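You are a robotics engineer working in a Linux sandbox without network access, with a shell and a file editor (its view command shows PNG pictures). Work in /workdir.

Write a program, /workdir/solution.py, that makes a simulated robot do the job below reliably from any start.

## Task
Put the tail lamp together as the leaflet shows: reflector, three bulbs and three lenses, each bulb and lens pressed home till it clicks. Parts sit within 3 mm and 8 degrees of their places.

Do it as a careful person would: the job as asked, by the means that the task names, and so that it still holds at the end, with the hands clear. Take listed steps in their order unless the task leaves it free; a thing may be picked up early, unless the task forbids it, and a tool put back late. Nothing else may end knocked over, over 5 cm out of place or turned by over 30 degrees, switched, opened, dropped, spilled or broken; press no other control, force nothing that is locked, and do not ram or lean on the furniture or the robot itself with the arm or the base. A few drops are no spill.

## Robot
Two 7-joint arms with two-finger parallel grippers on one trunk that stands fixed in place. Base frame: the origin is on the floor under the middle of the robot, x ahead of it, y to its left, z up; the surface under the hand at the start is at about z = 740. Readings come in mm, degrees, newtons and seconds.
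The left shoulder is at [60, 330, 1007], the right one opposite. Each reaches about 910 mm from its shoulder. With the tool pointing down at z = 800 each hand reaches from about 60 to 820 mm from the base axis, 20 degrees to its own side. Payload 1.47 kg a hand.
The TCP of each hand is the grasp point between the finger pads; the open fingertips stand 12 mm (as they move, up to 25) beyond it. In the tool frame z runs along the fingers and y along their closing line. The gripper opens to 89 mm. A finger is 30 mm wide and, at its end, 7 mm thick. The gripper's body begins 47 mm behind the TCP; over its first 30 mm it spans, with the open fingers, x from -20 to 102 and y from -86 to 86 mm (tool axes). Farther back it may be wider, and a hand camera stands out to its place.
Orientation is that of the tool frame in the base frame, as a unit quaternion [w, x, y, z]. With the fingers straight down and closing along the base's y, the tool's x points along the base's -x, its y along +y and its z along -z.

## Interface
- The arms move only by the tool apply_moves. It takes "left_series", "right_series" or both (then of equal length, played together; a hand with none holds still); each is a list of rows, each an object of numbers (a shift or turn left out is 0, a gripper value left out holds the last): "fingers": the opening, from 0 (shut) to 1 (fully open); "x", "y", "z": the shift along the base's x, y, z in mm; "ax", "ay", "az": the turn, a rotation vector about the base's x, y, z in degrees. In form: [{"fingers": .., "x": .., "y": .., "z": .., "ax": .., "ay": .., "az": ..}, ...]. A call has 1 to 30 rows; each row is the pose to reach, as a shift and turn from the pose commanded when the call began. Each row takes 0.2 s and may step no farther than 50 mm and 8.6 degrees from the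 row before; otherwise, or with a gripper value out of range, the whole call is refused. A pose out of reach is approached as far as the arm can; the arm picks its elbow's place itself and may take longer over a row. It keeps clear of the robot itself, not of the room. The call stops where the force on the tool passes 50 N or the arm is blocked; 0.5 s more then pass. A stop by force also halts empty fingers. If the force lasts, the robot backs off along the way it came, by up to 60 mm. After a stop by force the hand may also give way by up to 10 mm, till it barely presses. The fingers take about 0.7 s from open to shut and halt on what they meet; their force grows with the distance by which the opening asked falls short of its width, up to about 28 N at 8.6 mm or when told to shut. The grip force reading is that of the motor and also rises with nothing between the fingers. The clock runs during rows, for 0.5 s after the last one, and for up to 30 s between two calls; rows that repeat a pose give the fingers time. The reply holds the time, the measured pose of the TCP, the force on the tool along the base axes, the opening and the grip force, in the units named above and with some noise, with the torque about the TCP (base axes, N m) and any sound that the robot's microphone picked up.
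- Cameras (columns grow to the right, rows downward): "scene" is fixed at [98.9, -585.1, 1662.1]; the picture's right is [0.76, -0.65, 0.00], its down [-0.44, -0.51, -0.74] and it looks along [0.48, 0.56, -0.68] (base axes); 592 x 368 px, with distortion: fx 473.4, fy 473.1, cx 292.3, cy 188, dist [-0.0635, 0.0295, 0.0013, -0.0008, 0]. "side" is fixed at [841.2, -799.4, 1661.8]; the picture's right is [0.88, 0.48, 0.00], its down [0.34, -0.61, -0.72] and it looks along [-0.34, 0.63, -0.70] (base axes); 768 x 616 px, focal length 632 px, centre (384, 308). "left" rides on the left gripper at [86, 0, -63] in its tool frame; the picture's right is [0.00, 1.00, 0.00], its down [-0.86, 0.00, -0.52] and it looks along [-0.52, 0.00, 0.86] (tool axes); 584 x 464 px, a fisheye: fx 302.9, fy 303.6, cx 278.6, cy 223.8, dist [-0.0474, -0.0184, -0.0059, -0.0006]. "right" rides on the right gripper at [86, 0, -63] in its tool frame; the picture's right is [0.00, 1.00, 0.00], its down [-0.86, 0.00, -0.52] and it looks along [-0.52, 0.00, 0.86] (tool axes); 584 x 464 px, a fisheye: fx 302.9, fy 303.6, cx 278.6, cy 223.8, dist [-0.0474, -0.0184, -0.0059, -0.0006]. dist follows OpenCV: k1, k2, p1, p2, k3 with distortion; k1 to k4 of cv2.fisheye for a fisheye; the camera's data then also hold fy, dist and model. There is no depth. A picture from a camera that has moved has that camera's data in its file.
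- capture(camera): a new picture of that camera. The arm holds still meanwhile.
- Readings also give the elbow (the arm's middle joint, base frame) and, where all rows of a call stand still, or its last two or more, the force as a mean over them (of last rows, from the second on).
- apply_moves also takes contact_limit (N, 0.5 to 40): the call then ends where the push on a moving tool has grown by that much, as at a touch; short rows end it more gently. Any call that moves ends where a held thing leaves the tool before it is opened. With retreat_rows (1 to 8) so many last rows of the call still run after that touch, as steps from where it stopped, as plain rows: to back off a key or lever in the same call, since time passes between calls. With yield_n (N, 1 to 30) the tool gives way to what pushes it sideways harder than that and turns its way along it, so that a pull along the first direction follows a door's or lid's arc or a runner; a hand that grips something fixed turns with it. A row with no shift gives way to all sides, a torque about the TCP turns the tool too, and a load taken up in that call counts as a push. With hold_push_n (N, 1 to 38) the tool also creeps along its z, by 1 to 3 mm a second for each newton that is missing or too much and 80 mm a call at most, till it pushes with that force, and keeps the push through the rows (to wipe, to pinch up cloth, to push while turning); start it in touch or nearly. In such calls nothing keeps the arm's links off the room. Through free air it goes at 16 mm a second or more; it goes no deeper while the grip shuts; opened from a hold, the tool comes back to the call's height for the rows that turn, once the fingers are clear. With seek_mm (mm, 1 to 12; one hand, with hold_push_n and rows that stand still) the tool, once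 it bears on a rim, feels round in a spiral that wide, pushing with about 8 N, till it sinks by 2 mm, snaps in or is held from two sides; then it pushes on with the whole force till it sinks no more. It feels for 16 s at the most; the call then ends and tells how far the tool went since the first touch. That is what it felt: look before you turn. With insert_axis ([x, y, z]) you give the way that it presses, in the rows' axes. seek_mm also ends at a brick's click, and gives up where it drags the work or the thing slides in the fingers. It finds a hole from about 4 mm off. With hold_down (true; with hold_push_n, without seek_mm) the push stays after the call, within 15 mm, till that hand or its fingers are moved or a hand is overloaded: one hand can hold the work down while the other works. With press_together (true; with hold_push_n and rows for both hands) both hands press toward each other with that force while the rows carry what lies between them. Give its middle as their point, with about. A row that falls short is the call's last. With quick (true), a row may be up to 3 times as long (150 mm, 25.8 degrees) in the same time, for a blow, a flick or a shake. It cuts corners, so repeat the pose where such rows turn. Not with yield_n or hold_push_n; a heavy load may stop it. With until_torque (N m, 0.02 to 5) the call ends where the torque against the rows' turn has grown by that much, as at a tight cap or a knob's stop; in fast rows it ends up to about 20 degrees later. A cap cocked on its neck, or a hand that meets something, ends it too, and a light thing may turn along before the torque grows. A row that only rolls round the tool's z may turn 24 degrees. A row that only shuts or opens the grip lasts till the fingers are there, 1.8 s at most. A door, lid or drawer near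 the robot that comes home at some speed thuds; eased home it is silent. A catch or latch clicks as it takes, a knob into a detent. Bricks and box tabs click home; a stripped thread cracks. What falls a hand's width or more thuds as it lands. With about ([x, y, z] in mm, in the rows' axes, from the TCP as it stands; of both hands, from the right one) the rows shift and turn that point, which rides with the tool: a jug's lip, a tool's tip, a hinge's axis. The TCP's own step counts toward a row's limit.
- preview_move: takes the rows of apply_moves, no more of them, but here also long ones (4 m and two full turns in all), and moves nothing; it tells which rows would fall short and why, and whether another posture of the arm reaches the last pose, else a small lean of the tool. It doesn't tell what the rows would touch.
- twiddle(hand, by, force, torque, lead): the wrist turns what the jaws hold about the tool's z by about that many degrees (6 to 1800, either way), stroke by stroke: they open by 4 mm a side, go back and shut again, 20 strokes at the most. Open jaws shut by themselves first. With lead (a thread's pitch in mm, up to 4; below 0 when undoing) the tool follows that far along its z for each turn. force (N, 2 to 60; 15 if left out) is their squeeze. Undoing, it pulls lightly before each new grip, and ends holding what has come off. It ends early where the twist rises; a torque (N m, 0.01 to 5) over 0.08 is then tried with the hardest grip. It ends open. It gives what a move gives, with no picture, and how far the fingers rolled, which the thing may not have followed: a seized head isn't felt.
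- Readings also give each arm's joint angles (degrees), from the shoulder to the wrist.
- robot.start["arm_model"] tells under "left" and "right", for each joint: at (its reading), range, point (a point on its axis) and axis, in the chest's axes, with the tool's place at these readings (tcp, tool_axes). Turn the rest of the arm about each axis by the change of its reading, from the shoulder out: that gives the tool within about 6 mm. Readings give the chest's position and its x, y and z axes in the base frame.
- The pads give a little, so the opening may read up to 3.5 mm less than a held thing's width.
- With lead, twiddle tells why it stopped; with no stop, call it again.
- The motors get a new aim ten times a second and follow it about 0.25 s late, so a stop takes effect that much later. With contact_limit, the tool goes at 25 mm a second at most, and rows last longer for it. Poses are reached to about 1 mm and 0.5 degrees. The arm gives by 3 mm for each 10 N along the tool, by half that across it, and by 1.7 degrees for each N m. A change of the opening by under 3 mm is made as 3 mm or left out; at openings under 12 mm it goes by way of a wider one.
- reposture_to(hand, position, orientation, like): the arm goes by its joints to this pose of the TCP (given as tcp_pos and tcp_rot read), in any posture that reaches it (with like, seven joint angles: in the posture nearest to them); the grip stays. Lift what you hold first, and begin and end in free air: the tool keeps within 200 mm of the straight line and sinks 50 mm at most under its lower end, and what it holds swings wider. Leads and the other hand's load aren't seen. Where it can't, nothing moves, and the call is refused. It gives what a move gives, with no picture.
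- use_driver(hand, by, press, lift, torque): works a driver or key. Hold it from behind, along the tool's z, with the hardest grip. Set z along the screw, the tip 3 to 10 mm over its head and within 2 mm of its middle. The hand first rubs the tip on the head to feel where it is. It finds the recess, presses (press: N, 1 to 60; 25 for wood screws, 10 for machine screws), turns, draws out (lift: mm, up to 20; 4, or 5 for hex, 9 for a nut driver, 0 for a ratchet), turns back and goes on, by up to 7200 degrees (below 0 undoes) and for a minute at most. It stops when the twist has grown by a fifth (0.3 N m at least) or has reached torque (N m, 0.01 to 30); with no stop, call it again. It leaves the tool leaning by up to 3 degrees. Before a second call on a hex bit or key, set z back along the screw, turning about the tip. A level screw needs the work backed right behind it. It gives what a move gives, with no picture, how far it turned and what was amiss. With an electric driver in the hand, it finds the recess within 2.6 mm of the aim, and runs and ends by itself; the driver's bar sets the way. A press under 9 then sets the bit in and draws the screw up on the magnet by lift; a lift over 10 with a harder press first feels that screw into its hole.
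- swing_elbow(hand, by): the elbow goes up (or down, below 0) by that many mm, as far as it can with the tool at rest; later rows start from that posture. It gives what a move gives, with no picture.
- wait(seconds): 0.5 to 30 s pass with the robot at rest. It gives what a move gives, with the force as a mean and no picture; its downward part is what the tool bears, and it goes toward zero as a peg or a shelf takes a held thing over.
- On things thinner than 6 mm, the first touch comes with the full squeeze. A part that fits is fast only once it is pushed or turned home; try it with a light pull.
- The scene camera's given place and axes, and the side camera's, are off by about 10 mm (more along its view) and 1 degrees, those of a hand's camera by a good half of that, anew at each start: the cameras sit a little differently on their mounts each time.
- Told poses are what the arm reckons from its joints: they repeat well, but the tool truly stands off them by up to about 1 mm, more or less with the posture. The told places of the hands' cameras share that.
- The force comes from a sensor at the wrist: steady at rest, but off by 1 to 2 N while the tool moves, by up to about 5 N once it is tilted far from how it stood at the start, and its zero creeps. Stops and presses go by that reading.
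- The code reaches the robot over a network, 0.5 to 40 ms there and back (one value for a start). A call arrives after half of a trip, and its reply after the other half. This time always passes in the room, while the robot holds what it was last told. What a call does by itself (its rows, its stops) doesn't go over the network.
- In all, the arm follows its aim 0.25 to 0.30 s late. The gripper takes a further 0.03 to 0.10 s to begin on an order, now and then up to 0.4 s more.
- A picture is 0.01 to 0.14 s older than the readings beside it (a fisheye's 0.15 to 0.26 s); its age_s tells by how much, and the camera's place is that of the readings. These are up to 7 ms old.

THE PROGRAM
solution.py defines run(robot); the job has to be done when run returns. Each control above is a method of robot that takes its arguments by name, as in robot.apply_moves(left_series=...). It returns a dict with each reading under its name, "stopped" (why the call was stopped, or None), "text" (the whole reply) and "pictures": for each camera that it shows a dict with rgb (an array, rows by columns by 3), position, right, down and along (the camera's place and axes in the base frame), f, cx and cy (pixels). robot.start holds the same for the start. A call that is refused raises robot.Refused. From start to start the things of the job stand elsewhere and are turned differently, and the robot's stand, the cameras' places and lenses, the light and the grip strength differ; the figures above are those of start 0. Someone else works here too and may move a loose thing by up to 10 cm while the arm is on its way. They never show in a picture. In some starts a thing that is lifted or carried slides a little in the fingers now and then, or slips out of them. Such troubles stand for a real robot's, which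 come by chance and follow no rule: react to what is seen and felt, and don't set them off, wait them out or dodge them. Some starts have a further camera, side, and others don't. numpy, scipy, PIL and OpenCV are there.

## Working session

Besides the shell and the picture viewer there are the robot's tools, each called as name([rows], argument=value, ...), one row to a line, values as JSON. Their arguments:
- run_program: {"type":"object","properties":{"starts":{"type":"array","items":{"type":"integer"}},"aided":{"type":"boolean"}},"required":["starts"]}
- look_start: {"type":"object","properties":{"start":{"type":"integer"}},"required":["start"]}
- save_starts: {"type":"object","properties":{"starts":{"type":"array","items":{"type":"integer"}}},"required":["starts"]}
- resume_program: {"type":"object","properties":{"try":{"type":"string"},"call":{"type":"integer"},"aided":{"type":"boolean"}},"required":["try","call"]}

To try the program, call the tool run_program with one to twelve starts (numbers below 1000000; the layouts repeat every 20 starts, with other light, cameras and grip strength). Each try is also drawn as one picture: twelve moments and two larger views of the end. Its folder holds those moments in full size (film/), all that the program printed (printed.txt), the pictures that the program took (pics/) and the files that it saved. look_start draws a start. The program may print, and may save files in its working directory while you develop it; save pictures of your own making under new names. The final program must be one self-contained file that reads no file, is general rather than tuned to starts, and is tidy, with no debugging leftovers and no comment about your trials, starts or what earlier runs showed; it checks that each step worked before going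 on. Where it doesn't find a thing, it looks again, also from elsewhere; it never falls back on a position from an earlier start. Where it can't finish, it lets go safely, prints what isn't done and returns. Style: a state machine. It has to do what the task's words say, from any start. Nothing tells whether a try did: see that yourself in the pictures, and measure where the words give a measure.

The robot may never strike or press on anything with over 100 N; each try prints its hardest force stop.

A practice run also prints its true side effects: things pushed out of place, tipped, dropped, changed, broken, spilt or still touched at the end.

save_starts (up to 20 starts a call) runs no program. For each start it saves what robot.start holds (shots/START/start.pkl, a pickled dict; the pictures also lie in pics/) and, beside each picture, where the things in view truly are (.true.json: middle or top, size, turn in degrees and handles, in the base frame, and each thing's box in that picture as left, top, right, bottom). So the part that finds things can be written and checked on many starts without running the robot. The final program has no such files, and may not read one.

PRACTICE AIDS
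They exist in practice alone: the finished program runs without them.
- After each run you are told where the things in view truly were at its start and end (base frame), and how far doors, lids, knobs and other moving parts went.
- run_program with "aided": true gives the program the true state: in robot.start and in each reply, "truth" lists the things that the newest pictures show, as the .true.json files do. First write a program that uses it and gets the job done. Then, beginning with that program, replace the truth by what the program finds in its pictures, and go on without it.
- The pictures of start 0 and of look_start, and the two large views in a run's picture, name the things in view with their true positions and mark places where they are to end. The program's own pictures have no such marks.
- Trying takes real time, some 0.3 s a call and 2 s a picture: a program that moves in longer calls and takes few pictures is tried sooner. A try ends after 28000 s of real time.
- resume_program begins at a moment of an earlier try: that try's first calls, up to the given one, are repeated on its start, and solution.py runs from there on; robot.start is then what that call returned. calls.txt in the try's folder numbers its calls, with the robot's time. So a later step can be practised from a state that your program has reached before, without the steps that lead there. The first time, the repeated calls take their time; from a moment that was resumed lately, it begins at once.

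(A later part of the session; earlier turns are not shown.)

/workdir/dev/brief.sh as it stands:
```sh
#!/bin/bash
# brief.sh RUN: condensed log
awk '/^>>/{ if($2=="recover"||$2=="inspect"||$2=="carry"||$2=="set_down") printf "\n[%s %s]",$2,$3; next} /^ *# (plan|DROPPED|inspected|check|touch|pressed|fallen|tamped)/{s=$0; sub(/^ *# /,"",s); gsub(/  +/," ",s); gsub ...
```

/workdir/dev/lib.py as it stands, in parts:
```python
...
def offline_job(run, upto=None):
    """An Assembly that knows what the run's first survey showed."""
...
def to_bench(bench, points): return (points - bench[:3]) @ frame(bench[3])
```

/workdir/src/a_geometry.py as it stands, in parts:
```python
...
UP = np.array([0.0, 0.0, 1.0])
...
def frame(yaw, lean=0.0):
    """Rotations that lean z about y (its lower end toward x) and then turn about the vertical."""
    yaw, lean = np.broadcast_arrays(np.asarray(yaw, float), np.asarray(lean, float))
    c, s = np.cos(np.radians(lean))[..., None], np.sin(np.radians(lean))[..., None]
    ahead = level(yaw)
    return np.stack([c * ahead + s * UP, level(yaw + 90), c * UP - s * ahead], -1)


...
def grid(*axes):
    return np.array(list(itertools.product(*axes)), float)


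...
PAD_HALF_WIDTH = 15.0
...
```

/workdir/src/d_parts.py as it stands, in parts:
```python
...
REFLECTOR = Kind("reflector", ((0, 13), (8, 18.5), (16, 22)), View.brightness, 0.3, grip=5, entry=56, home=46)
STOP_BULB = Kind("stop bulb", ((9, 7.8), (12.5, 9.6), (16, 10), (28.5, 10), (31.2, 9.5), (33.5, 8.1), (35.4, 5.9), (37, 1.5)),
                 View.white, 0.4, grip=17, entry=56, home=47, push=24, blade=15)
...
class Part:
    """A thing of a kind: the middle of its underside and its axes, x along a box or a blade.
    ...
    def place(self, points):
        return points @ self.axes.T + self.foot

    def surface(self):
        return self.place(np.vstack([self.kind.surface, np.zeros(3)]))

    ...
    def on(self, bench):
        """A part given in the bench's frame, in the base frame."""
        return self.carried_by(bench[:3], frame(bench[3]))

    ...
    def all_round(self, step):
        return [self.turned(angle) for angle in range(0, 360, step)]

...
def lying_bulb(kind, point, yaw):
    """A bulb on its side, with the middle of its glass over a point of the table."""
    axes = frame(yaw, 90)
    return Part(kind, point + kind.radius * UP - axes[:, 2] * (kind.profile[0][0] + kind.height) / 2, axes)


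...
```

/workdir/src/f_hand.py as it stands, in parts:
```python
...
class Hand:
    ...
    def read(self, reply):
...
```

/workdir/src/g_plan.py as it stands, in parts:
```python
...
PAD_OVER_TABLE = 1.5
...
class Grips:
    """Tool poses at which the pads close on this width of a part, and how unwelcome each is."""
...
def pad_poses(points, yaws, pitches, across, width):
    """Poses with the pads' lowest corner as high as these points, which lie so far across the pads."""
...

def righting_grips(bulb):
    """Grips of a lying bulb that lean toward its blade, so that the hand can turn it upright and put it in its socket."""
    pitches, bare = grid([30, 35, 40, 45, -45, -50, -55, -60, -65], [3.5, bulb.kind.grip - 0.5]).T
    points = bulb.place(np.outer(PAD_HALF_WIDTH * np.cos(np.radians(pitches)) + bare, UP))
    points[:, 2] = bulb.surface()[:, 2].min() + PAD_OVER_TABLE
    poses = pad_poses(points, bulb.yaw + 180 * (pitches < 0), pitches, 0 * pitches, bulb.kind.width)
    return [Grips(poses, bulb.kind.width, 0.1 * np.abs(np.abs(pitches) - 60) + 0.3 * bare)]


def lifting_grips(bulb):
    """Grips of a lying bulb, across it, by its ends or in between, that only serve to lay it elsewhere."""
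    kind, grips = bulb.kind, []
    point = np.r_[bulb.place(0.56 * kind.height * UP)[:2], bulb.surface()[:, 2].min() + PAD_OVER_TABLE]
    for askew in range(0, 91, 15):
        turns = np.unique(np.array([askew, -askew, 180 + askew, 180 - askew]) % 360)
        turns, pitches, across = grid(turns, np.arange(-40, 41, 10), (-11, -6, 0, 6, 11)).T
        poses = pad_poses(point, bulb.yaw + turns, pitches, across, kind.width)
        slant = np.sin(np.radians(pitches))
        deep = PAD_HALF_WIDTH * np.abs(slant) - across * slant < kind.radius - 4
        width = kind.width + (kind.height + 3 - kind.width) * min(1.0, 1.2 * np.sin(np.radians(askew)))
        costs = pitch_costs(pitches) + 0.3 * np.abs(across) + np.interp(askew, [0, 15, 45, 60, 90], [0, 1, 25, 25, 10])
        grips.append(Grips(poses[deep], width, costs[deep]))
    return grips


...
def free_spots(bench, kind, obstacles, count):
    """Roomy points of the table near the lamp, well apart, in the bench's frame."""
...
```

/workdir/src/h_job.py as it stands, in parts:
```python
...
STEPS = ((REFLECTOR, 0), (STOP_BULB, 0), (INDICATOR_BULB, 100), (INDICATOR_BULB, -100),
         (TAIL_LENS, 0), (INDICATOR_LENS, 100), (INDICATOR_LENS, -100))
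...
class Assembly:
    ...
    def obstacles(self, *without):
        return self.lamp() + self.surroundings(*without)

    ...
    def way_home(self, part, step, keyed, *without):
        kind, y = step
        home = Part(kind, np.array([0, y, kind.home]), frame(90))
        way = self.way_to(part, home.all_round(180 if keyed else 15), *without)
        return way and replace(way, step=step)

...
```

```bash
cd /workdir && for s in 0 2 3 9; do echo "=== $s"; dev/brief.sh 035_start$s 560 | sed 's/ | check[^|]*//g' ; done
```

```text
=== 0
 | plan reflector left [593.86 37.13 768.91 59.74 5.] [688.63 49.03 814.91 44.74 5.] 56.0 26.02 True
[recover 69] | plan reflector left [591.02 129.95 768.91 262.24 -5.] [688.67 48.99 814.91 232.24 -5.] 56.0 25.96 True
[carry 112] | touch [-0.3, 0] 0.1 [0.32 -0.14 0.1] | pressed reflector 0 [-1.2 0.8 4.6] -0.1 [0.41 -0.16 -0.1]
[inspect 127] | inspected [656.06 -213.77 758.49] -267.26 1.74 | plan stop bulb right [655.01 -214.92 784.7 227.74 -15.] [688.85 48.43 831.7 225.08 -15.] 32.0 24.17 True
[carry 160] | DROPPED stop bulb [703.5 -270.09 739.99]
[recover 168]
[inspect 199] | fallen [766.15 -297.9 749.73] -14 91.07 roll 102 0.97 2.15 | fallen [760.34 -296.49 749.62] 166 89.5 roll 157 0.94 0.3 | inspected [766.15 -297.9 749.73] -13.84 None | plan stop bulb right [753.8 -297.57 767.94 181.16 -10.] [671.81 -221.53 768.39 136.24 -10.] 38.21 13.36 False
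[carry 231]
[set_down 235] | touch (0, 0) -0.09 [0.59 0.32 -0.09]
[inspect 244] | fallen [679.9 -231.2 749.9] -58 90.65 roll 100 0.91 1.57 | fallen [676.65 -226.11 749.89] 122 89.62 roll 26 0.88 0.37 | inspected [679.9 -231.2 749.9] -58.11 None | plan stop bulb right [665.88 -208.67 768.63 121.89 -50.] [671.2 52.81 831.82 350.08 40.65] 32.0 13.48 True
[carry 277] | touch [-0.3, 0] 1.37 [-0.33 0.26 1.37] | pressed stop bulb 1 [-1.6 -1.2 16.8] -0.0 [0.33 0.85 -0.]
[inspect 299] | inspected [546.52 70.91 754.8] -266.26 -0.26 | plan indicator bulb left [546.52 70.91 776.08 243.74 0.] [689.35 149.29 823.08 239.74 -0.] 26.8 26.86 True
[carry 332] | DROPPED indicator bulb [569.49 118.89 739.3]
[recover 340]
[inspect 370] | inspected [701.02 -157.94 755.49] 3.74 -0.26 | plan indicator bulb right [701.11 -157.45 777.99 78.74 -5.] [689.6 -50.34 824.99 165.08 -5.] 26.8 25.73 True
[carry 402] | touch [-0.3, 0] 0.9 [0.17 -0.13 0.9] | pressed indicator bulb 1 [-1. -0.5 15.6] -0.19 [0.44 0.28 -0.19]
[inspect 423] | fallen [551.23 137.22 747.56] 13 92.19 roll 18 0.77 1.56 | fallen [544.28 135.51 747.31] -167 87.59 roll 2 0.73 0.23 | inspected [551.23 137.22 747.56] 13.46 None | plan indicator bulb right [549.42 136.79 766.11 193.46 0.] [678.43 -160.91 766.28 193.53 0.] 26.8 20.98 False
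[carry 457]
[set_down 461] | touch (0, 0) -0.33 [-0.02 0.4 -0.33]
[inspect 470] | fallen [680.12 -160.87 747.54] 12 92.51 roll 22 0.94 2.11 | fallen [672.9 -162.42 747.32] -167 89.3 roll 92 0.89 0.36 | inspected [680.12 -160.87 747.54] 11.74 7.74 | plan indicator bulb left [663.83 -164.25 768.65 191.74 -50.] [681.08 129.1 817.48 67.73 42.51] 26.8 20.12 True
[carry 503] | DROPPED indicator bulb [670.89 -134.76 747.78]
[recover 511]
[inspect 541] | fallen [650.2 -132.2 747.4] 5 91.77 roll 66 0.88 2.29 | fallen [642.82 -132.83 747.29] -175 88.6 roll 105 0.84 0.33 | inspected [650.2 -132.2 747.4] 5.2 None | plan indicator bulb right [648.34 -132.37 766. 185.2 0.] [678.49 -161.12 766.28 200.27 0.] 26.8 12.21 False
[carry 574]
[set_down 578] | touch (0, 0) -0.23 [-0.15 0.04 -0.23]
[inspect 587] | fallen [679.65 -160.95 747.59] 20 92.01 roll 67 0.91 1.59 | fallen [672.64 -163.57 747.44] -159 89.7 roll 94 0.88 0.33 | inspected [679.65 -160.95 747.59] 20.36 None | plan indicator bulb right [677.91 -161.59 766.15 200.36 0.] [679.68 -228.74 766.28 110.43 0.] 26.8 22.34 False
[carry 619]
[set_down 623] | touch (0, 0) -0.13 [0.17 -0.46 -0.13]
[inspect 632] | fallen [680.1 -230.4 747.68] -70 93.06 roll 67 0.8 2.16 | fallen [677.58 -223.52 747.36] 109 86.66 roll 12 0.77 0.27 | inspected [680.1 -230.4 747.68] -69.88 None | plan indicator bulb right [674.27 -214.46 766.66 110.12 -60.] [671.54 141.75 818.43 383.07 33.06] 26.8 21.24 True
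[carry 665] | touch [-0.3, 0] 0.64 [-0.46 -0.13 0.64] | pressed indicator bulb 1 [0.5 -0.4 13.8] -0.55 [-0.1 0.2 -0.55]

=== 2
 | plan reflector left [710.6 256.84 769.51 157.61 -5.] [689.36 49.54 815.51 157.61 -5.] 56.0 26.08 True
[carry 73] | touch [-0.3, 0] -0.1 [0.07 0.19 -0.1] | pressed reflector 0 [-1.4 0.8 3.5] -0.1 [0.17 0.09 -0.1]
[inspect 87] | inspected [773.55 -60.37 758.49] -181.89 0.11 | plan stop bulb right [770.71 -59.91 785.69 170.61 -25.] [689.52 46.88 832.69 262.61 -25.] 32.0 21.51 True
[carry 120] | DROPPED stop bulb [780.87 -94.12 739.99]
[recover 128]
[inspect 159] | fallen [777.54 -113.43 749.94] 92 93.14 roll 69 0.92 0.86 | fallen [777.64 -119.4 749.64] -89 87.05 roll 153 0.9 0.22 | inspected [777.54 -113.43 749.94] 91.59 None | plan stop bulb right [775.64 -123.85 769.22 76.59 20.] [573.07 31.43 769.8 46.71 20.] 38.21 14.21 False
[carry 192]
[set_down 196] | touch (0, 0) -0.07 [-0.19 0.09 -0.07]
[inspect 205] | fallen [579.67 39.31 749.91] 47 93.07 roll 74 0.96 1.2 | fallen [575.59 35.03 749.57] -134 86.89 roll 78 0.9 0.3 | inspected [579.67 39.31 749.91] 46.6 None | plan stop bulb left [561.22 19.8 766.24 226.6 -60.] [672.66 44.48 831.33 16.08 33.07] 32.0 18.44 True
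[carry 239] | touch [-0.3, 0] 8.62 [-0.36 0.53 8.62] | pressed stop bulb 1 [-1.8 1.7 15.9] 0.48 [0.12 -0.29 0.48]
[inspect 267] | inspected [640.18 -138.36 755.49] 27.11 6.11 | plan indicator bulb right [639.71 -138.53 777.99 199.61 -5.] [690.02 -50.77 824.99 262.61 -5.] 26.8 25.83 True
[carry 300] | DROPPED indicator bulb [684.34 -227.65 739.99]
[recover 308]
[inspect 339] | inspected [537.93 -145.13 755.49] 24.11 0.11 | plan indicator bulb right [538.95 -145.1 779.01 181.61 10.] [689.69 -51.21 826.01 67.61 10.] 26.8 24.72 True
[carry 371] | touch [-0.3, 0] 1.1 [0.11 -0.14 1.1] | pressed indicator bulb 1 [-0.4 -0.1 14.8] 0.23 [-0.03 0.3 0.23]
[inspect 392] | fallen [706.93 -183.9 747.65] 86 91.02 roll 26 0.71 1.69 | fallen [706.22 -191.38 747.64] -97 90.01 roll 88 0.61 0.22 | inspected [706.93 -183.9 747.65] 85.6 None | plan indicator bulb right [700.81 -185.3 766.38 175.6 0.] [573.63 39.74 766.28 160.72 -0.] 46.0 14.29 False
[carry 424]
[set_down 428] | touch (0, 0) -0.05 [0.3 -0.04 -0.05]
[inspect 437] | fallen [579.62 40.14 747.65] 68 91.97 roll 22 0.96 1.93 | fallen [576.93 33.42 747.39] -111 89.12 roll 99 0.89 0.29 | inspected [579.62 40.14 747.65] 68.11 None | plan indicator bulb left [573.32 24.45 767.93 248.11 -55.] [681.76 130.04 818.59 68.11 36.97] 26.8 24.61 True
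[carry 471] | DROPPED indicator bulb [559.89 43.23 748.15]
[recover 479]
[inspect 509] | fallen [553.12 23.22 747.58] 65 88.85 roll 11 0.96 1.62 | fallen [550.02 16.44 747.64] -114 91.59 roll 107 0.92 0.36 | inspected [553.12 23.22 747.58] 64.88 None | plan indicator bulb left [545.92 7.86 767.08 244.88 -60.] [693.17 168.2 819.75 259.05 28.85] 26.8 24.57 True
[carry 543] | touch [-0.3, 0] 4.55 [0.66 0.6 4.55] | pressed indicator bulb 1 [-1.4 0.9 17.2] -0.25 [0.92 1.07 -0.25]

=== 3
 | plan reflector left [338.96 554.46 768.8 187.7 0.] [523.36 453.18 814.8 187.7 -0.] 56.0 26.88 True
[carry 52] | touch [-0.3, 0] -0.2 [0.22 -0.39 -0.2] | pressed reflector 0 [-1.8 -0.6 4.4] -0.2 [0.32 -0.39 -0.2]
[inspect 66] | inspected [435.19 427.19 758.9] 51.2 1.2 | plan stop bulb left [435.19 427.19 782.06 43.7 0.] [523.36 453.18 829.06 127.7 -0.] 32.0 26.54 True
[carry 98] | DROPPED stop bulb [486.84 388.15 740.4]
[recover 106]
[inspect 135] | fallen [481.48 412.12 750.34] -34 88.06 roll 135 0.91 0.88 | fallen [476.19 415.82 750.48] 144 91.79 roll 52 0.84 0.27 | inspected [481.48 412.12 750.34] -34.35 None | plan stop bulb left [473.44 404.29 766.43 235.65 0.] [422.75 635.91 766.56 235.85 -0.] 52.0 10.06 False
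[carry 167]
[set_down 171] | touch (0, 0) 0.08 [-0. 0.43 0.08]
[inspect 180] | fallen [430.9 644.95 750.32] -36 87.45 roll 134 0.87 1.2 | fallen [425.85 648.64 750.58] 144 92.67 roll 2 0.81 0.08 | inspected [430.9 644.95 750.32] -36.2 None | plan stop bulb left [409.89 660.33 769.77 143.8 -45.] [541.63 453.56 832.78 181.22 42.45] 32.0 20.28 True
[carry 213] | touch [-0.3, 0] 1.68 [0.2 0.17 1.68] | pressed stop bulb 1 [-0.2 -1. 18.1] 0.68 [0.09 0.07 0.68]
[inspect 232] | inspected [405.75 394.76 755.9] -210.8 -2.8 | plan indicator bulb left [405.75 394.76 777.18 209.2 0.] [452.4 523.64 824.18 195.2 -0.] 26.8 26.82 True
[carry 264] | DROPPED indicator bulb [398.85 433.32 740.4]
[recover 272]
[inspect 301] | inspected [661.45 453.12 755.9] 85.2 3.2 | plan indicator bulb left [661.45 453.12 777.18 265.2 0.] [594.33 382.72 824.18 315.2 -0.] 26.8 26.68 True
[carry 333] | touch [-0.3, 0] 1.0 [0.07 -0.37 1.] | pressed indicator bulb 1 [-2.4 0.2 16.3] -0.3 [0. -0.39 -0.3]
[inspect 353] | fallen [435.14 454.5 748.05] -32 88.88 roll 102 0.76 1.19 | fallen [429.15 458.21 748.11] 148 92.08 roll 52 0.75 0.25 | inspected [435.14 454.5 748.05] -32.47 None | plan indicator bulb left [427.66 446.22 766.95 237.53 0.] [345.76 571.55 766.68 237.73 -0.] 46.0 13.03 False
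[carry 385]
[set_down 389] | touch (0, 0) -0.1 [0.51 0.72 -0.1]
[inspect 398] | fallen [354.54 581.01 748.12] -31 88.81 roll 104 0.78 1.38 | fallen [348.18 585.01 748.23] 148 91.27 roll 56 0.78 0.22 | inspected [354.54 581.01 748.12] -31.18 None | plan indicator bulb left [340.74 589.37 770.37 148.82 -45.] [471.14 535. 819.49 211.23 43.81] 26.8 20.16 True
[carry 431] | DROPPED indicator bulb [334.86 594.06 747.46]
[recover 439]
[inspect 468] | fallen [316.54 613.5 748.27] 141 93.1 roll 147 0.82 0.23 | fallen [322.13 608.93 747.92] -39 87.36 roll 138 0.82 1.2 | inspected [322.13 608.93 747.92] -39.32 None | plan indicator bulb left [320.69 610.11 766.85 320.68 0.] [352.55 581.59 766.68 290.88 -0.] 26.8 23.84 False
[carry 500]
[set_down 504] | touch (0, 0) -0.26 [0.62 -0.05 -0.26]
[inspect 513] | fallen [353.85 579.71 747.89] -72 88.93 roll 137 0.86 1.21 | fallen [351.52 586.3 748.04] 109 93.08 roll 156 0.84 0.25 | inspected [353.85 579.71 747.89] -71.51 None | plan indicator bulb left [348.74 595.01 770.14 108.49 -45.] [474.34 522.95 819.44 178.22 43.93] 26.8 23.53 True
[carry 545] | touch [-0.3, 0] 7.52 [0.21 0.67 7.52] | pressed indicator bulb 1 [-1. -0.5 16.7] 0.16 [0.06 0.44 0.16]

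=== 9
 | plan reflector left [751.6 343.6 769.36 202.47 -5.] [689.74 99.8 815.36 202.47 -5.] 56.0 26.08 True
[carry 74] | touch [-0.3, 0] 8.7 [-0.53 0.07 8.7] | pressed reflector 0 [-2.3 0.6 4.6] -0.2 [-0.16 -0.27 -0.2]
[inspect 92] | inspected [580.38 325.3 758.25] -190.03 -1.03 | plan stop bulb left [580.38 325.3 781.41 162.47 0.] [690.09 99.95 828.41 82.47 -0.] 32.0 26.56 True
[carry 124] | DROPPED stop bulb [640.45 332.22 739.75]
[recover 132]
[inspect 162] | fallen [656.87 348.05 749.88] -98 92.45 roll 115 0.89 1.14 | fallen [657.69 354.23 749.58] 82 87.43 roll 6 0.91 0.31 | inspected [656.87 348.05 749.88] -97.53 None | plan stop bulb left [656.23 357.32 769.83 97.47 -30.] [692.92 -173.94 770.11 142.44 -30.] 38.21 11.37 False
[carry 195]
[set_down 199] | touch (0, 0) 0.16 [-0.12 -0.27 0.16]
[inspect 208] | fallen [699.15 -179.88 750.15] -36 92.78 roll 111 0.94 1.53 | fallen [694.18 -176.39 749.91] 145 87.97 roll 103 0.89 0.29 | inspected [699.15 -179.88 750.15] -35.59 None | plan stop bulb right [679.29 -165.66 769.99 324.41 35.] [670.1 107.18 829.65 159.15 -57.78] 32.0 11.1 True
[recover 242]
[inspect 273] | fallen [693.94 -178.2 750.07] 138 87.85 roll 98 0.89 0.21 | fallen [698.39 -182.2 750.27] -42 92.72 roll 112 0.92 1.58 | inspected [698.39 -182.2 750.27] -42.43 None | plan stop bulb right [679.17 -164.63 769.36 137.57 -45.] [670.88 107.26 831.32 338.15 47.72] 32.0 12.38 True
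[carry 305] | touch [-0.3, 0] 7.81 [-0.25 0.13 7.81] | pressed stop bulb 1 [0.7 -0.1 15.2] 0.22 [-0.37 0.23 0.22]
[inspect 331] | inspected [567.26 90.48 755.25] 35.97 2.97 | plan indicator bulb left [567.26 90.48 776.53 260.97 0.] [690.15 199.95 823.53 314.97 -0.] 26.8 26.66 True
[carry 364] | DROPPED indicator bulb [572.48 62.55 739.75]
[recover 372]
[inspect 402] | inspected [652.24 -117.09 756.22] 36.97 0.97 | plan indicator bulb right [651.62 -116.28 779.73 126.97 -10.] [688.98 -0.3 826.73 180.16 -10.] 26.8 24.97 True
[carry 434] | touch [-0.3, 0] 1.3 [0.34 0.2 1.3] | pressed indicator bulb 1 [-0.8 -1. 14.6] 0.13 [0.67 0.26 0.13]
[inspect 455] | fallen [577.04 30.64 747.27] -51 90.3 roll 156 0.78 0.11 | fallen [572.43 36.19 747.43] 128 91.27 roll 65 0.84 0.93 | inspected [572.43 36.19 747.43] 128.25 None | plan indicator bulb right [569.24 44.84 766.11 113.25 0.] [681.83 -101.24 767. 83.4 -0.] 32.76 13.21 False
[carry 489]
[set_down 493] | touch (0, 0) -0.1 [0.15 0.36 -0.1]
[inspect 502] | fallen [679.82 -111.23 748.1] 88 91.22 roll 69 0.89 1.46 | fallen [679.59 -118.4 747.97] -92 89.63 roll 86 0.83 0.17 | inspected [679.82 -111.23 748.1] 88.32 None | plan indicator bulb right [679.33 -127.85 769.43 268.32 -50.] [669.24 191.88 819.39 381.15 41.22] 26.8 16.71 True
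[carry 535] | DROPPED indicator bulb [724.28 -76.04 748.64]
[recover 543]
[inspect 574] | fallen [721.61 -123.22 747.78] -98 91.64 roll 67 0.68 1.69 | fallen [722.62 -116.17 747.76] 80 88.23 roll 9 0.63 0.12 | inspected [721.61 -123.22 747.78] -98.03 None | plan indicator bulb right [721.27 -125.64 768.63 261.97 -10.] [679.37 -108.06 769.23 112.12 -10.] 26.8 15.37 False
[carry 606]
[set_down 610] | touch (0, 0) -0.22 [-0.07 0.24 -0.22]
[inspect 619] | fallen [680.6 -109.51 748.15] 112 91.92 roll 68 0.91 1.28 | fallen [683.29 -116.18 747.94] -68 89.0 roll 82 0.83 0.14 | inspected [680.6 -109.51 748.15] 111.52 None | plan indicator bulb right [686.7 -124.98 769.36 291.52 -50.] [669.31 191.5 819.13 382.16 41.92] 26.8 14.81 True
[carry 652] | touch [-0.3, 0] 6.61 [0.09 0.18 6.61] | pressed indicator bulb 1 [0. -0.1 15.9] -0.26 [0.3 0.28 -0.26]
```

```bash
cd /workdir && awk '$1>=222 && $1<=244 || /^>>|^ *#/' runs/035_start9/log.txt | sed -n '/>> approach 22/,/>> survey/p' | cut -c1-200 | head -50; echo; for s in 0 2 3 9; do grep -A1 "^>> grip" runs/035_start$s/log.txt | grep -o " w [0-9.]*" | tr '\n' ' '; echo; done
```

```text
>> approach 228
229 416.3 travel/approach r [ 703.6 -180.3  831.1] F [ 0.1 -0.8 -0.3] M [0.11 0.   0.05] w 88.8 j [  12   34    2  100  -13   27 -156] 
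230 418.5 go_to/swing_to/travel/approach r [ 679.4 -165.1  849.9] F [-0.4 -0.3 -0.5] M [ 0.01 -0.08  0.05] w 88.8 j [ 21  31   0 102 -51  39 -84] 
231 419.5 view/sight/aim_grasp/approach r [ 679.5 -165.5  849.9] F [-0.4 -0.3 -0.6] M [ 0.   -0.08  0.05] w 88.8 j [ 21  31   0 102 -51  39 -84] 
232 capture 51
   # sight stop bulb [-0.95  0.85  1.03] -0.01 0.98
>> reach 232
233 420.9 open_to/reach r [ 679.5 -165.6  849.9] F [-0.4 -0.4 -0.5] M [ 0.01 -0.09  0.06] w 31.6 j [ 21  31   0 102 -51  39 -84] 
234 422.0 reach r [ 678.5 -164.5  811.1] F [-0.4 -0.3 -0.4] M [ 0.01 -0.08  0.06] w 31.6 j [ 22  35  -1 102 -54  35 -80] 
235 423.0 move/reach r [ 678.7 -164.3  798. ] F [-0.3 -0.4 -0.3] M [ 0.04 -0.07  0.06] w 31.6 j [ 22  37  -2 101 -55  34 -78] 
236 424.1 view/sight/aim_grasp/reach r [ 678.6 -164.7  797.9] F [-0.3 -0.3 -0.4] M [ 0.02 -0.06  0.05] w 31.6 j [ 22  36  -2 101 -55  34 -78] 
237 capture 52
   # sight stop bulb [-0.83  0.44  0.  ] -0.59 0.83
238 426.4 reach r [ 677.5 -164.   771. ] F [-0.2 -0.3 -0.5] M [ 0.01 -0.07  0.05] w 31.6 j [ 23  40  -3 100 -57  33 -75] 
239 427.4 view/sight/aim_grasp/reach r [ 677.5 -164.   771.1] F [-0.3 -0.3 -0.4] M [ 0.02 -0.07  0.06] w 31.6 j [ 23  40  -3 100 -57  33 -75] 
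240 capture 53
   # sight stop bulb [ 0.63 -0.52  0.  ] -0.15 0.88
>> grip 240
241 428.6 open_to/grip r [ 677.6 -163.6  772.2] F [-0.4 -0.3  1.8] M [-0.01 -0.13  0.05] w 16.1 j [ 23  40  -3 100 -57  33 -75] 
242 429.6 open_to/grip r [ 677.5 -163.7  771.1] F [-0.4 -0.4 -0.4] M [ 0.02 -0.08  0.06] w 31.6 j [ 23  40  -3 100 -57  33 -75] 
>> recover 242
243 431.4 rise/recover r [ 677.3 -163.1  869.7] F [-0.3 -0.2 -0.6] M [-0.01 -0.09  0.04] w 31.6 j [ 21  29   2 102 -50  41 -86] 
244 432.6 open_to/recover r [ 677.4 -163.1  869.8] F [-0.4 -0.1 -0.6] M [-0.02 -0.09  0.04] w 88.3 j [ 21  29   2 102 -50  41 -86] 
>> survey 244

 w 43.6  w 19.6  w 22.8  w 19.2  w 14.8  w 14.8  w 14.8  w 14.8  w 14.8  w 14.8  w 14.8 
 w 43.9  w 19.6  w 20.0  w 19.2  w 14.8  w 14.8  w 30.8  w 14.8  w 14.8 
 w 44.0  w 20.0  w 36.7  w 18.9  w 14.9  w 14.9  w 30.8  w 14.9  w 14.9  w 14.9 
 w 43.9  w 19.6  w 19.6  w 16.1  w 18.4  w 14.8  w 14.8  w 15.1  w 14.8  w 14.8  w 14.8 
```

```bash
cd /workdir && python3 - <<'P'
def sub(f,a,b):
    s=open(f).read(); assert s.count(a)==1,(f,a,s.count(a)); open(f,'w').write(s.replace(a,b))
s=open('src/g_plan.py').read()
a=s.index("def righting_grips"); b=s.index("def lifting_grips")
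s=s[:a]+'''def righting_grips(bulb):
    """Grips of a lying bulb that lean toward its blade, so that the hand can turn it upright and put it in its socket.

    The pads leave so much of it bare above the foot; the less they then hold of its straight glass, the worse.
    """
    kind = bulb.kind
    pitches, bare = grid([30, 35, 40, 45, -45, -50, -55, -60, -65, -70], [3.5, kind.grip - 0.8]).T
    slant = np.radians(np.abs(pitches))
    held = max(kind.waist) - bare - 2 * PAD_HALF_WIDTH * np.cos(slant) + (kind.radius - PAD_OVER_TABLE) / np.tan(slant)
    points = bulb.place(np.outer(bare + PAD_HALF_WIDTH * np.cos(slant), UP))
    points[:, 2] = bulb.surface()[:, 2].min() + PAD_OVER_TABLE
    poses = pad_poses(points, bulb.yaw + 180 * (pitches < 0), pitches, 0 * pitches, kind.width)
    return [Grips(poses, kind.width, 2.5 * np.maximum(5 - held, 0))]


'''+s[b:]
open('src/g_plan.py','w').write(s)
P
cat > dev/t45.py <<'P'
from lib import *
import lib
lib.NOTE=lambda *a:None
# for each free spot and roll: the best way home of a lying bulb
for run in sys.argv[1:]:
    j,V=offline_job(run); j.parts=[p for p in j.parts if p.kind not in (REFLECTOR,STOP_BULB)]
    j.fitted=[Part(REFLECTOR,np.array([0,0,46.]),frame(0)).on(j.bench)]
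    print(run,[(p.kind.name[::9],to_bench(j.bench,p.middle)[:2].round().tolist()) for p in j.parts])
    for spot in free_spots(j.bench,STOP_BULB,j.obstacles(),6):
        o=''
        for roll in np.arange(11,180,22.5):
            b=lying_bulb(STOP_BULB,spot,0); b.axes=b.axes@frame(roll)
            w=max((j.way_home(g.on(j.bench),STEPS[1],True) for g in b.all_round(15)),key=merit_of)
            o+=' %10s'%('-' if not w else '%s%d m%d'%(w.hand.side[0],w.pick[4],w.merit))
        print('%14s'%spot[:2],o,flush=True)
P
cd dev && (timeout 560 python3 t45.py 011_start5 011_start3 011_start7 > /tmp/a.txt 2>&1 & timeout 560 python3 t45.py 011_start6 011_start9 011_start10 > /tmp/b.txt 2>&1; wait); cat /tmp/a.txt /tmp/b.txt | cut -c1-260
```

```text
011_start5 [('t', [-84.0, 230.0]), ('i ', [107.0, -138.0]), ('i ', [50.0, -265.0]), ('i ', [-82.0, 14.0]), ('i ', [-11.0, -244.0]), ('be', [-105.0, -170.0])]
   [ 20. 210.]     l30 m16    l30 m13   l-45 m11          -          -          -          -    l-45 m9
   [  0. 310.]     l30 m16    l30 m13     l40 m6          -          -          -          -     l40 m5
 [-110.  110.]     l30 m14    l30 m12     l35 m2          -          -    r30 m12          -    r30 m12
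   [ 60. 270.]     l30 m16   l-50 m13   l-50 m13          -          -          -          -   l-50 m14
   [ 90. 190.]     l30 m16    l30 m13   l-45 m11          -          -          -          -   l-50 m11
 [  70. -200.]     r40 m-3          -          -          -   r-50 m-4     r30 m8          -     r30 m8
011_start3 [('t', [-14.0, 376.0]), ('i ', [99.0, -98.0]), ('i ', [-125.0, 41.0]), ('i ', [194.0, -219.0]), ('i ', [1.0, -209.0]), ('be', [-105.0, -171.0])]
   [-30. 210.]     l30 m16    l30 m16    l30 m16   l-45 m11   l-45 m11   l-50 m10   l-45 m12    l30 m16
   [-70. 270.]     l30 m16    l30 m16    l30 m16   l-55 m13   l-55 m13   l-55 m13   l-55 m12    l30 m16
   [ 20. 260.]    l-60 m19   l-60 m19   l-60 m19   l-60 m19   l-60 m19   l-60 m19   l-60 m19   l-60 m19
 [-100.  180.]     l30 m16    l30 m16    l30 m16   l-60 m13   l-60 m13   l-60 m13   l-60 m12    l30 m16
   [ 70. 200.]     l30 m16    l30 m16    l30 m16   l-50 m14   l-50 m14   l-50 m14   l-50 m13    l30 m16
 [  70. -280.]     l30 m16    l30 m16    l30 m16   l-50 m12   l-50 m12   l-50 m12   l-50 m12    l30 m16
011_start7 [('t', [-83.0, 276.0]), ('i ', [-104.0, -54.0]), ('i ', [-57.0, -70.0]), ('i ', [151.0, -273.0]), ('i ', [-83.0, 13.0]), ('be', [-105.0, -170.0])]
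 [ -10. -210.]     l30 m13          -     l35 m9    l-50 m6    r-50 m6   r-45 m13          -    r30 m15
   [-10. 210.]     l30 m16          -    l30 m10          -          -     r30 m9          -    r30 m11
 [ -10. -280.]    r-50 m14    r-55 m8    l-45 m4          -   r-55 m10   r-50 m13          -    r30 m16
 [-110.  160.]    l-60 m19          -   l-60 m19   l-60 m18   l-65 m16   l-60 m11   l-65 m16   l-60 m19
   [ 40. 260.]     l30 m16          -   l-45 m12    l-50 m6          -          -          -   l-50 m13
 [  60. -210.]    r-50 m11          -          -          -    r-50 m7   r-45 m13          -    r30 m15
011_start6 [('t', [18.0, 258.0]), ('i ', [-142.0, -65.0]), ('i ', [-32.0, -203.0]), ('i ', [39.0, -218.0]), ('i ', [76.0, -95.0]), ('be', [-106.0, -169.0])]
   [-70. 310.]     l30 m12    l30 m11     l35 m5          -          -          -          -     l40 m3
   [-90. 190.]    l-60 m17   l-60 m16   l-60 m16   l-65 m16   l-65 m15   l-65 m16   l-65 m17   l-60 m17
 [-110.   10.]    l-60 m18   l-60 m19   l-60 m19   l-60 m17   r-55 m11   r-55 m12   l-60 m15   l-60 m18
 [-110.   80.]    l-60 m19   l-60 m19   l-60 m19   l-65 m17   l-65 m16   l-65 m15   l-65 m16   l-60 m19
 [ -20. -280.]     l30 m11    l30 m10    l-55 m7    l-55 m6          -          -    l-55 m6    l-55 m8
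   [100.   0.]     l-50 m7    l-50 m8    l-50 m8    l-55 m5          -          -    l-55 m5    l-50 m7
011_start9 [('t', [-80.0, 323.0]), ('i ', [-123.0, -9.0]), ('i ', [-38.0, -217.0]), ('i ', [84.0, 126.0]), ('i ', [-106.0, 95.0]), ('be', [-106.0, -170.0])]
   [-30. 210.]     l30 m16    l30 m16     l40 m4          -          -          -          -     l35 m6
 [  10. -280.]     l30 m12    l30 m13    l-45 m7          -   r-50 m10          -          -     r30 m8
   [ 20. 260.]     l30 m16    l30 m16    l-45 m7          -          -          -          -   l-45 m11
 [-100.  190.]     l30 m16    l30 m16     l40 m4          -          -          -          -     r30 m6
 [  40. -210.]     l30 m16    l30 m15    l-45 m6          -    r-45 m9          -          -     r30 m8
   [ 70. 310.]     l30 m16    l30 m16   l-55 m15   l-60 m13          -          -   l-60 m15   l-55 m16
011_start10 [('t', [-112.0, 72.0]), ('i ', [10.0, 182.0]), ('i ', [55.0, -239.0]), ('i ', [87.0, -71.0]), ('i ', [-5.0, -217.0]), ('be', [-106.0, -171.0])]
   [-30. 250.]     l30 m16    l30 m13    l-45 m7          -    r-45 m3    r-45 m4          -    l-50 m8
   [-80. 200.]     l30 m16    l30 m13   l-50 m12          -          -    r30 m12          -    r30 m12
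   [-70. 310.]    l-60 m19   l-60 m19   l-60 m18   l-60 m17   l-65 m15   l-65 m16   l-65 m17   l-60 m19
   [ 10. 310.]     l30 m16    l30 m13   l-45 m11          -          -          -          -   l-45 m10
   [ 50. 250.]     l30 m16    l30 m13    l-45 m9          -          -          -          -    l-45 m9
   [ 90. 190.]     l30 m16    l30 m13   l-45 m11          -          -          -          -   l-50 m11
```

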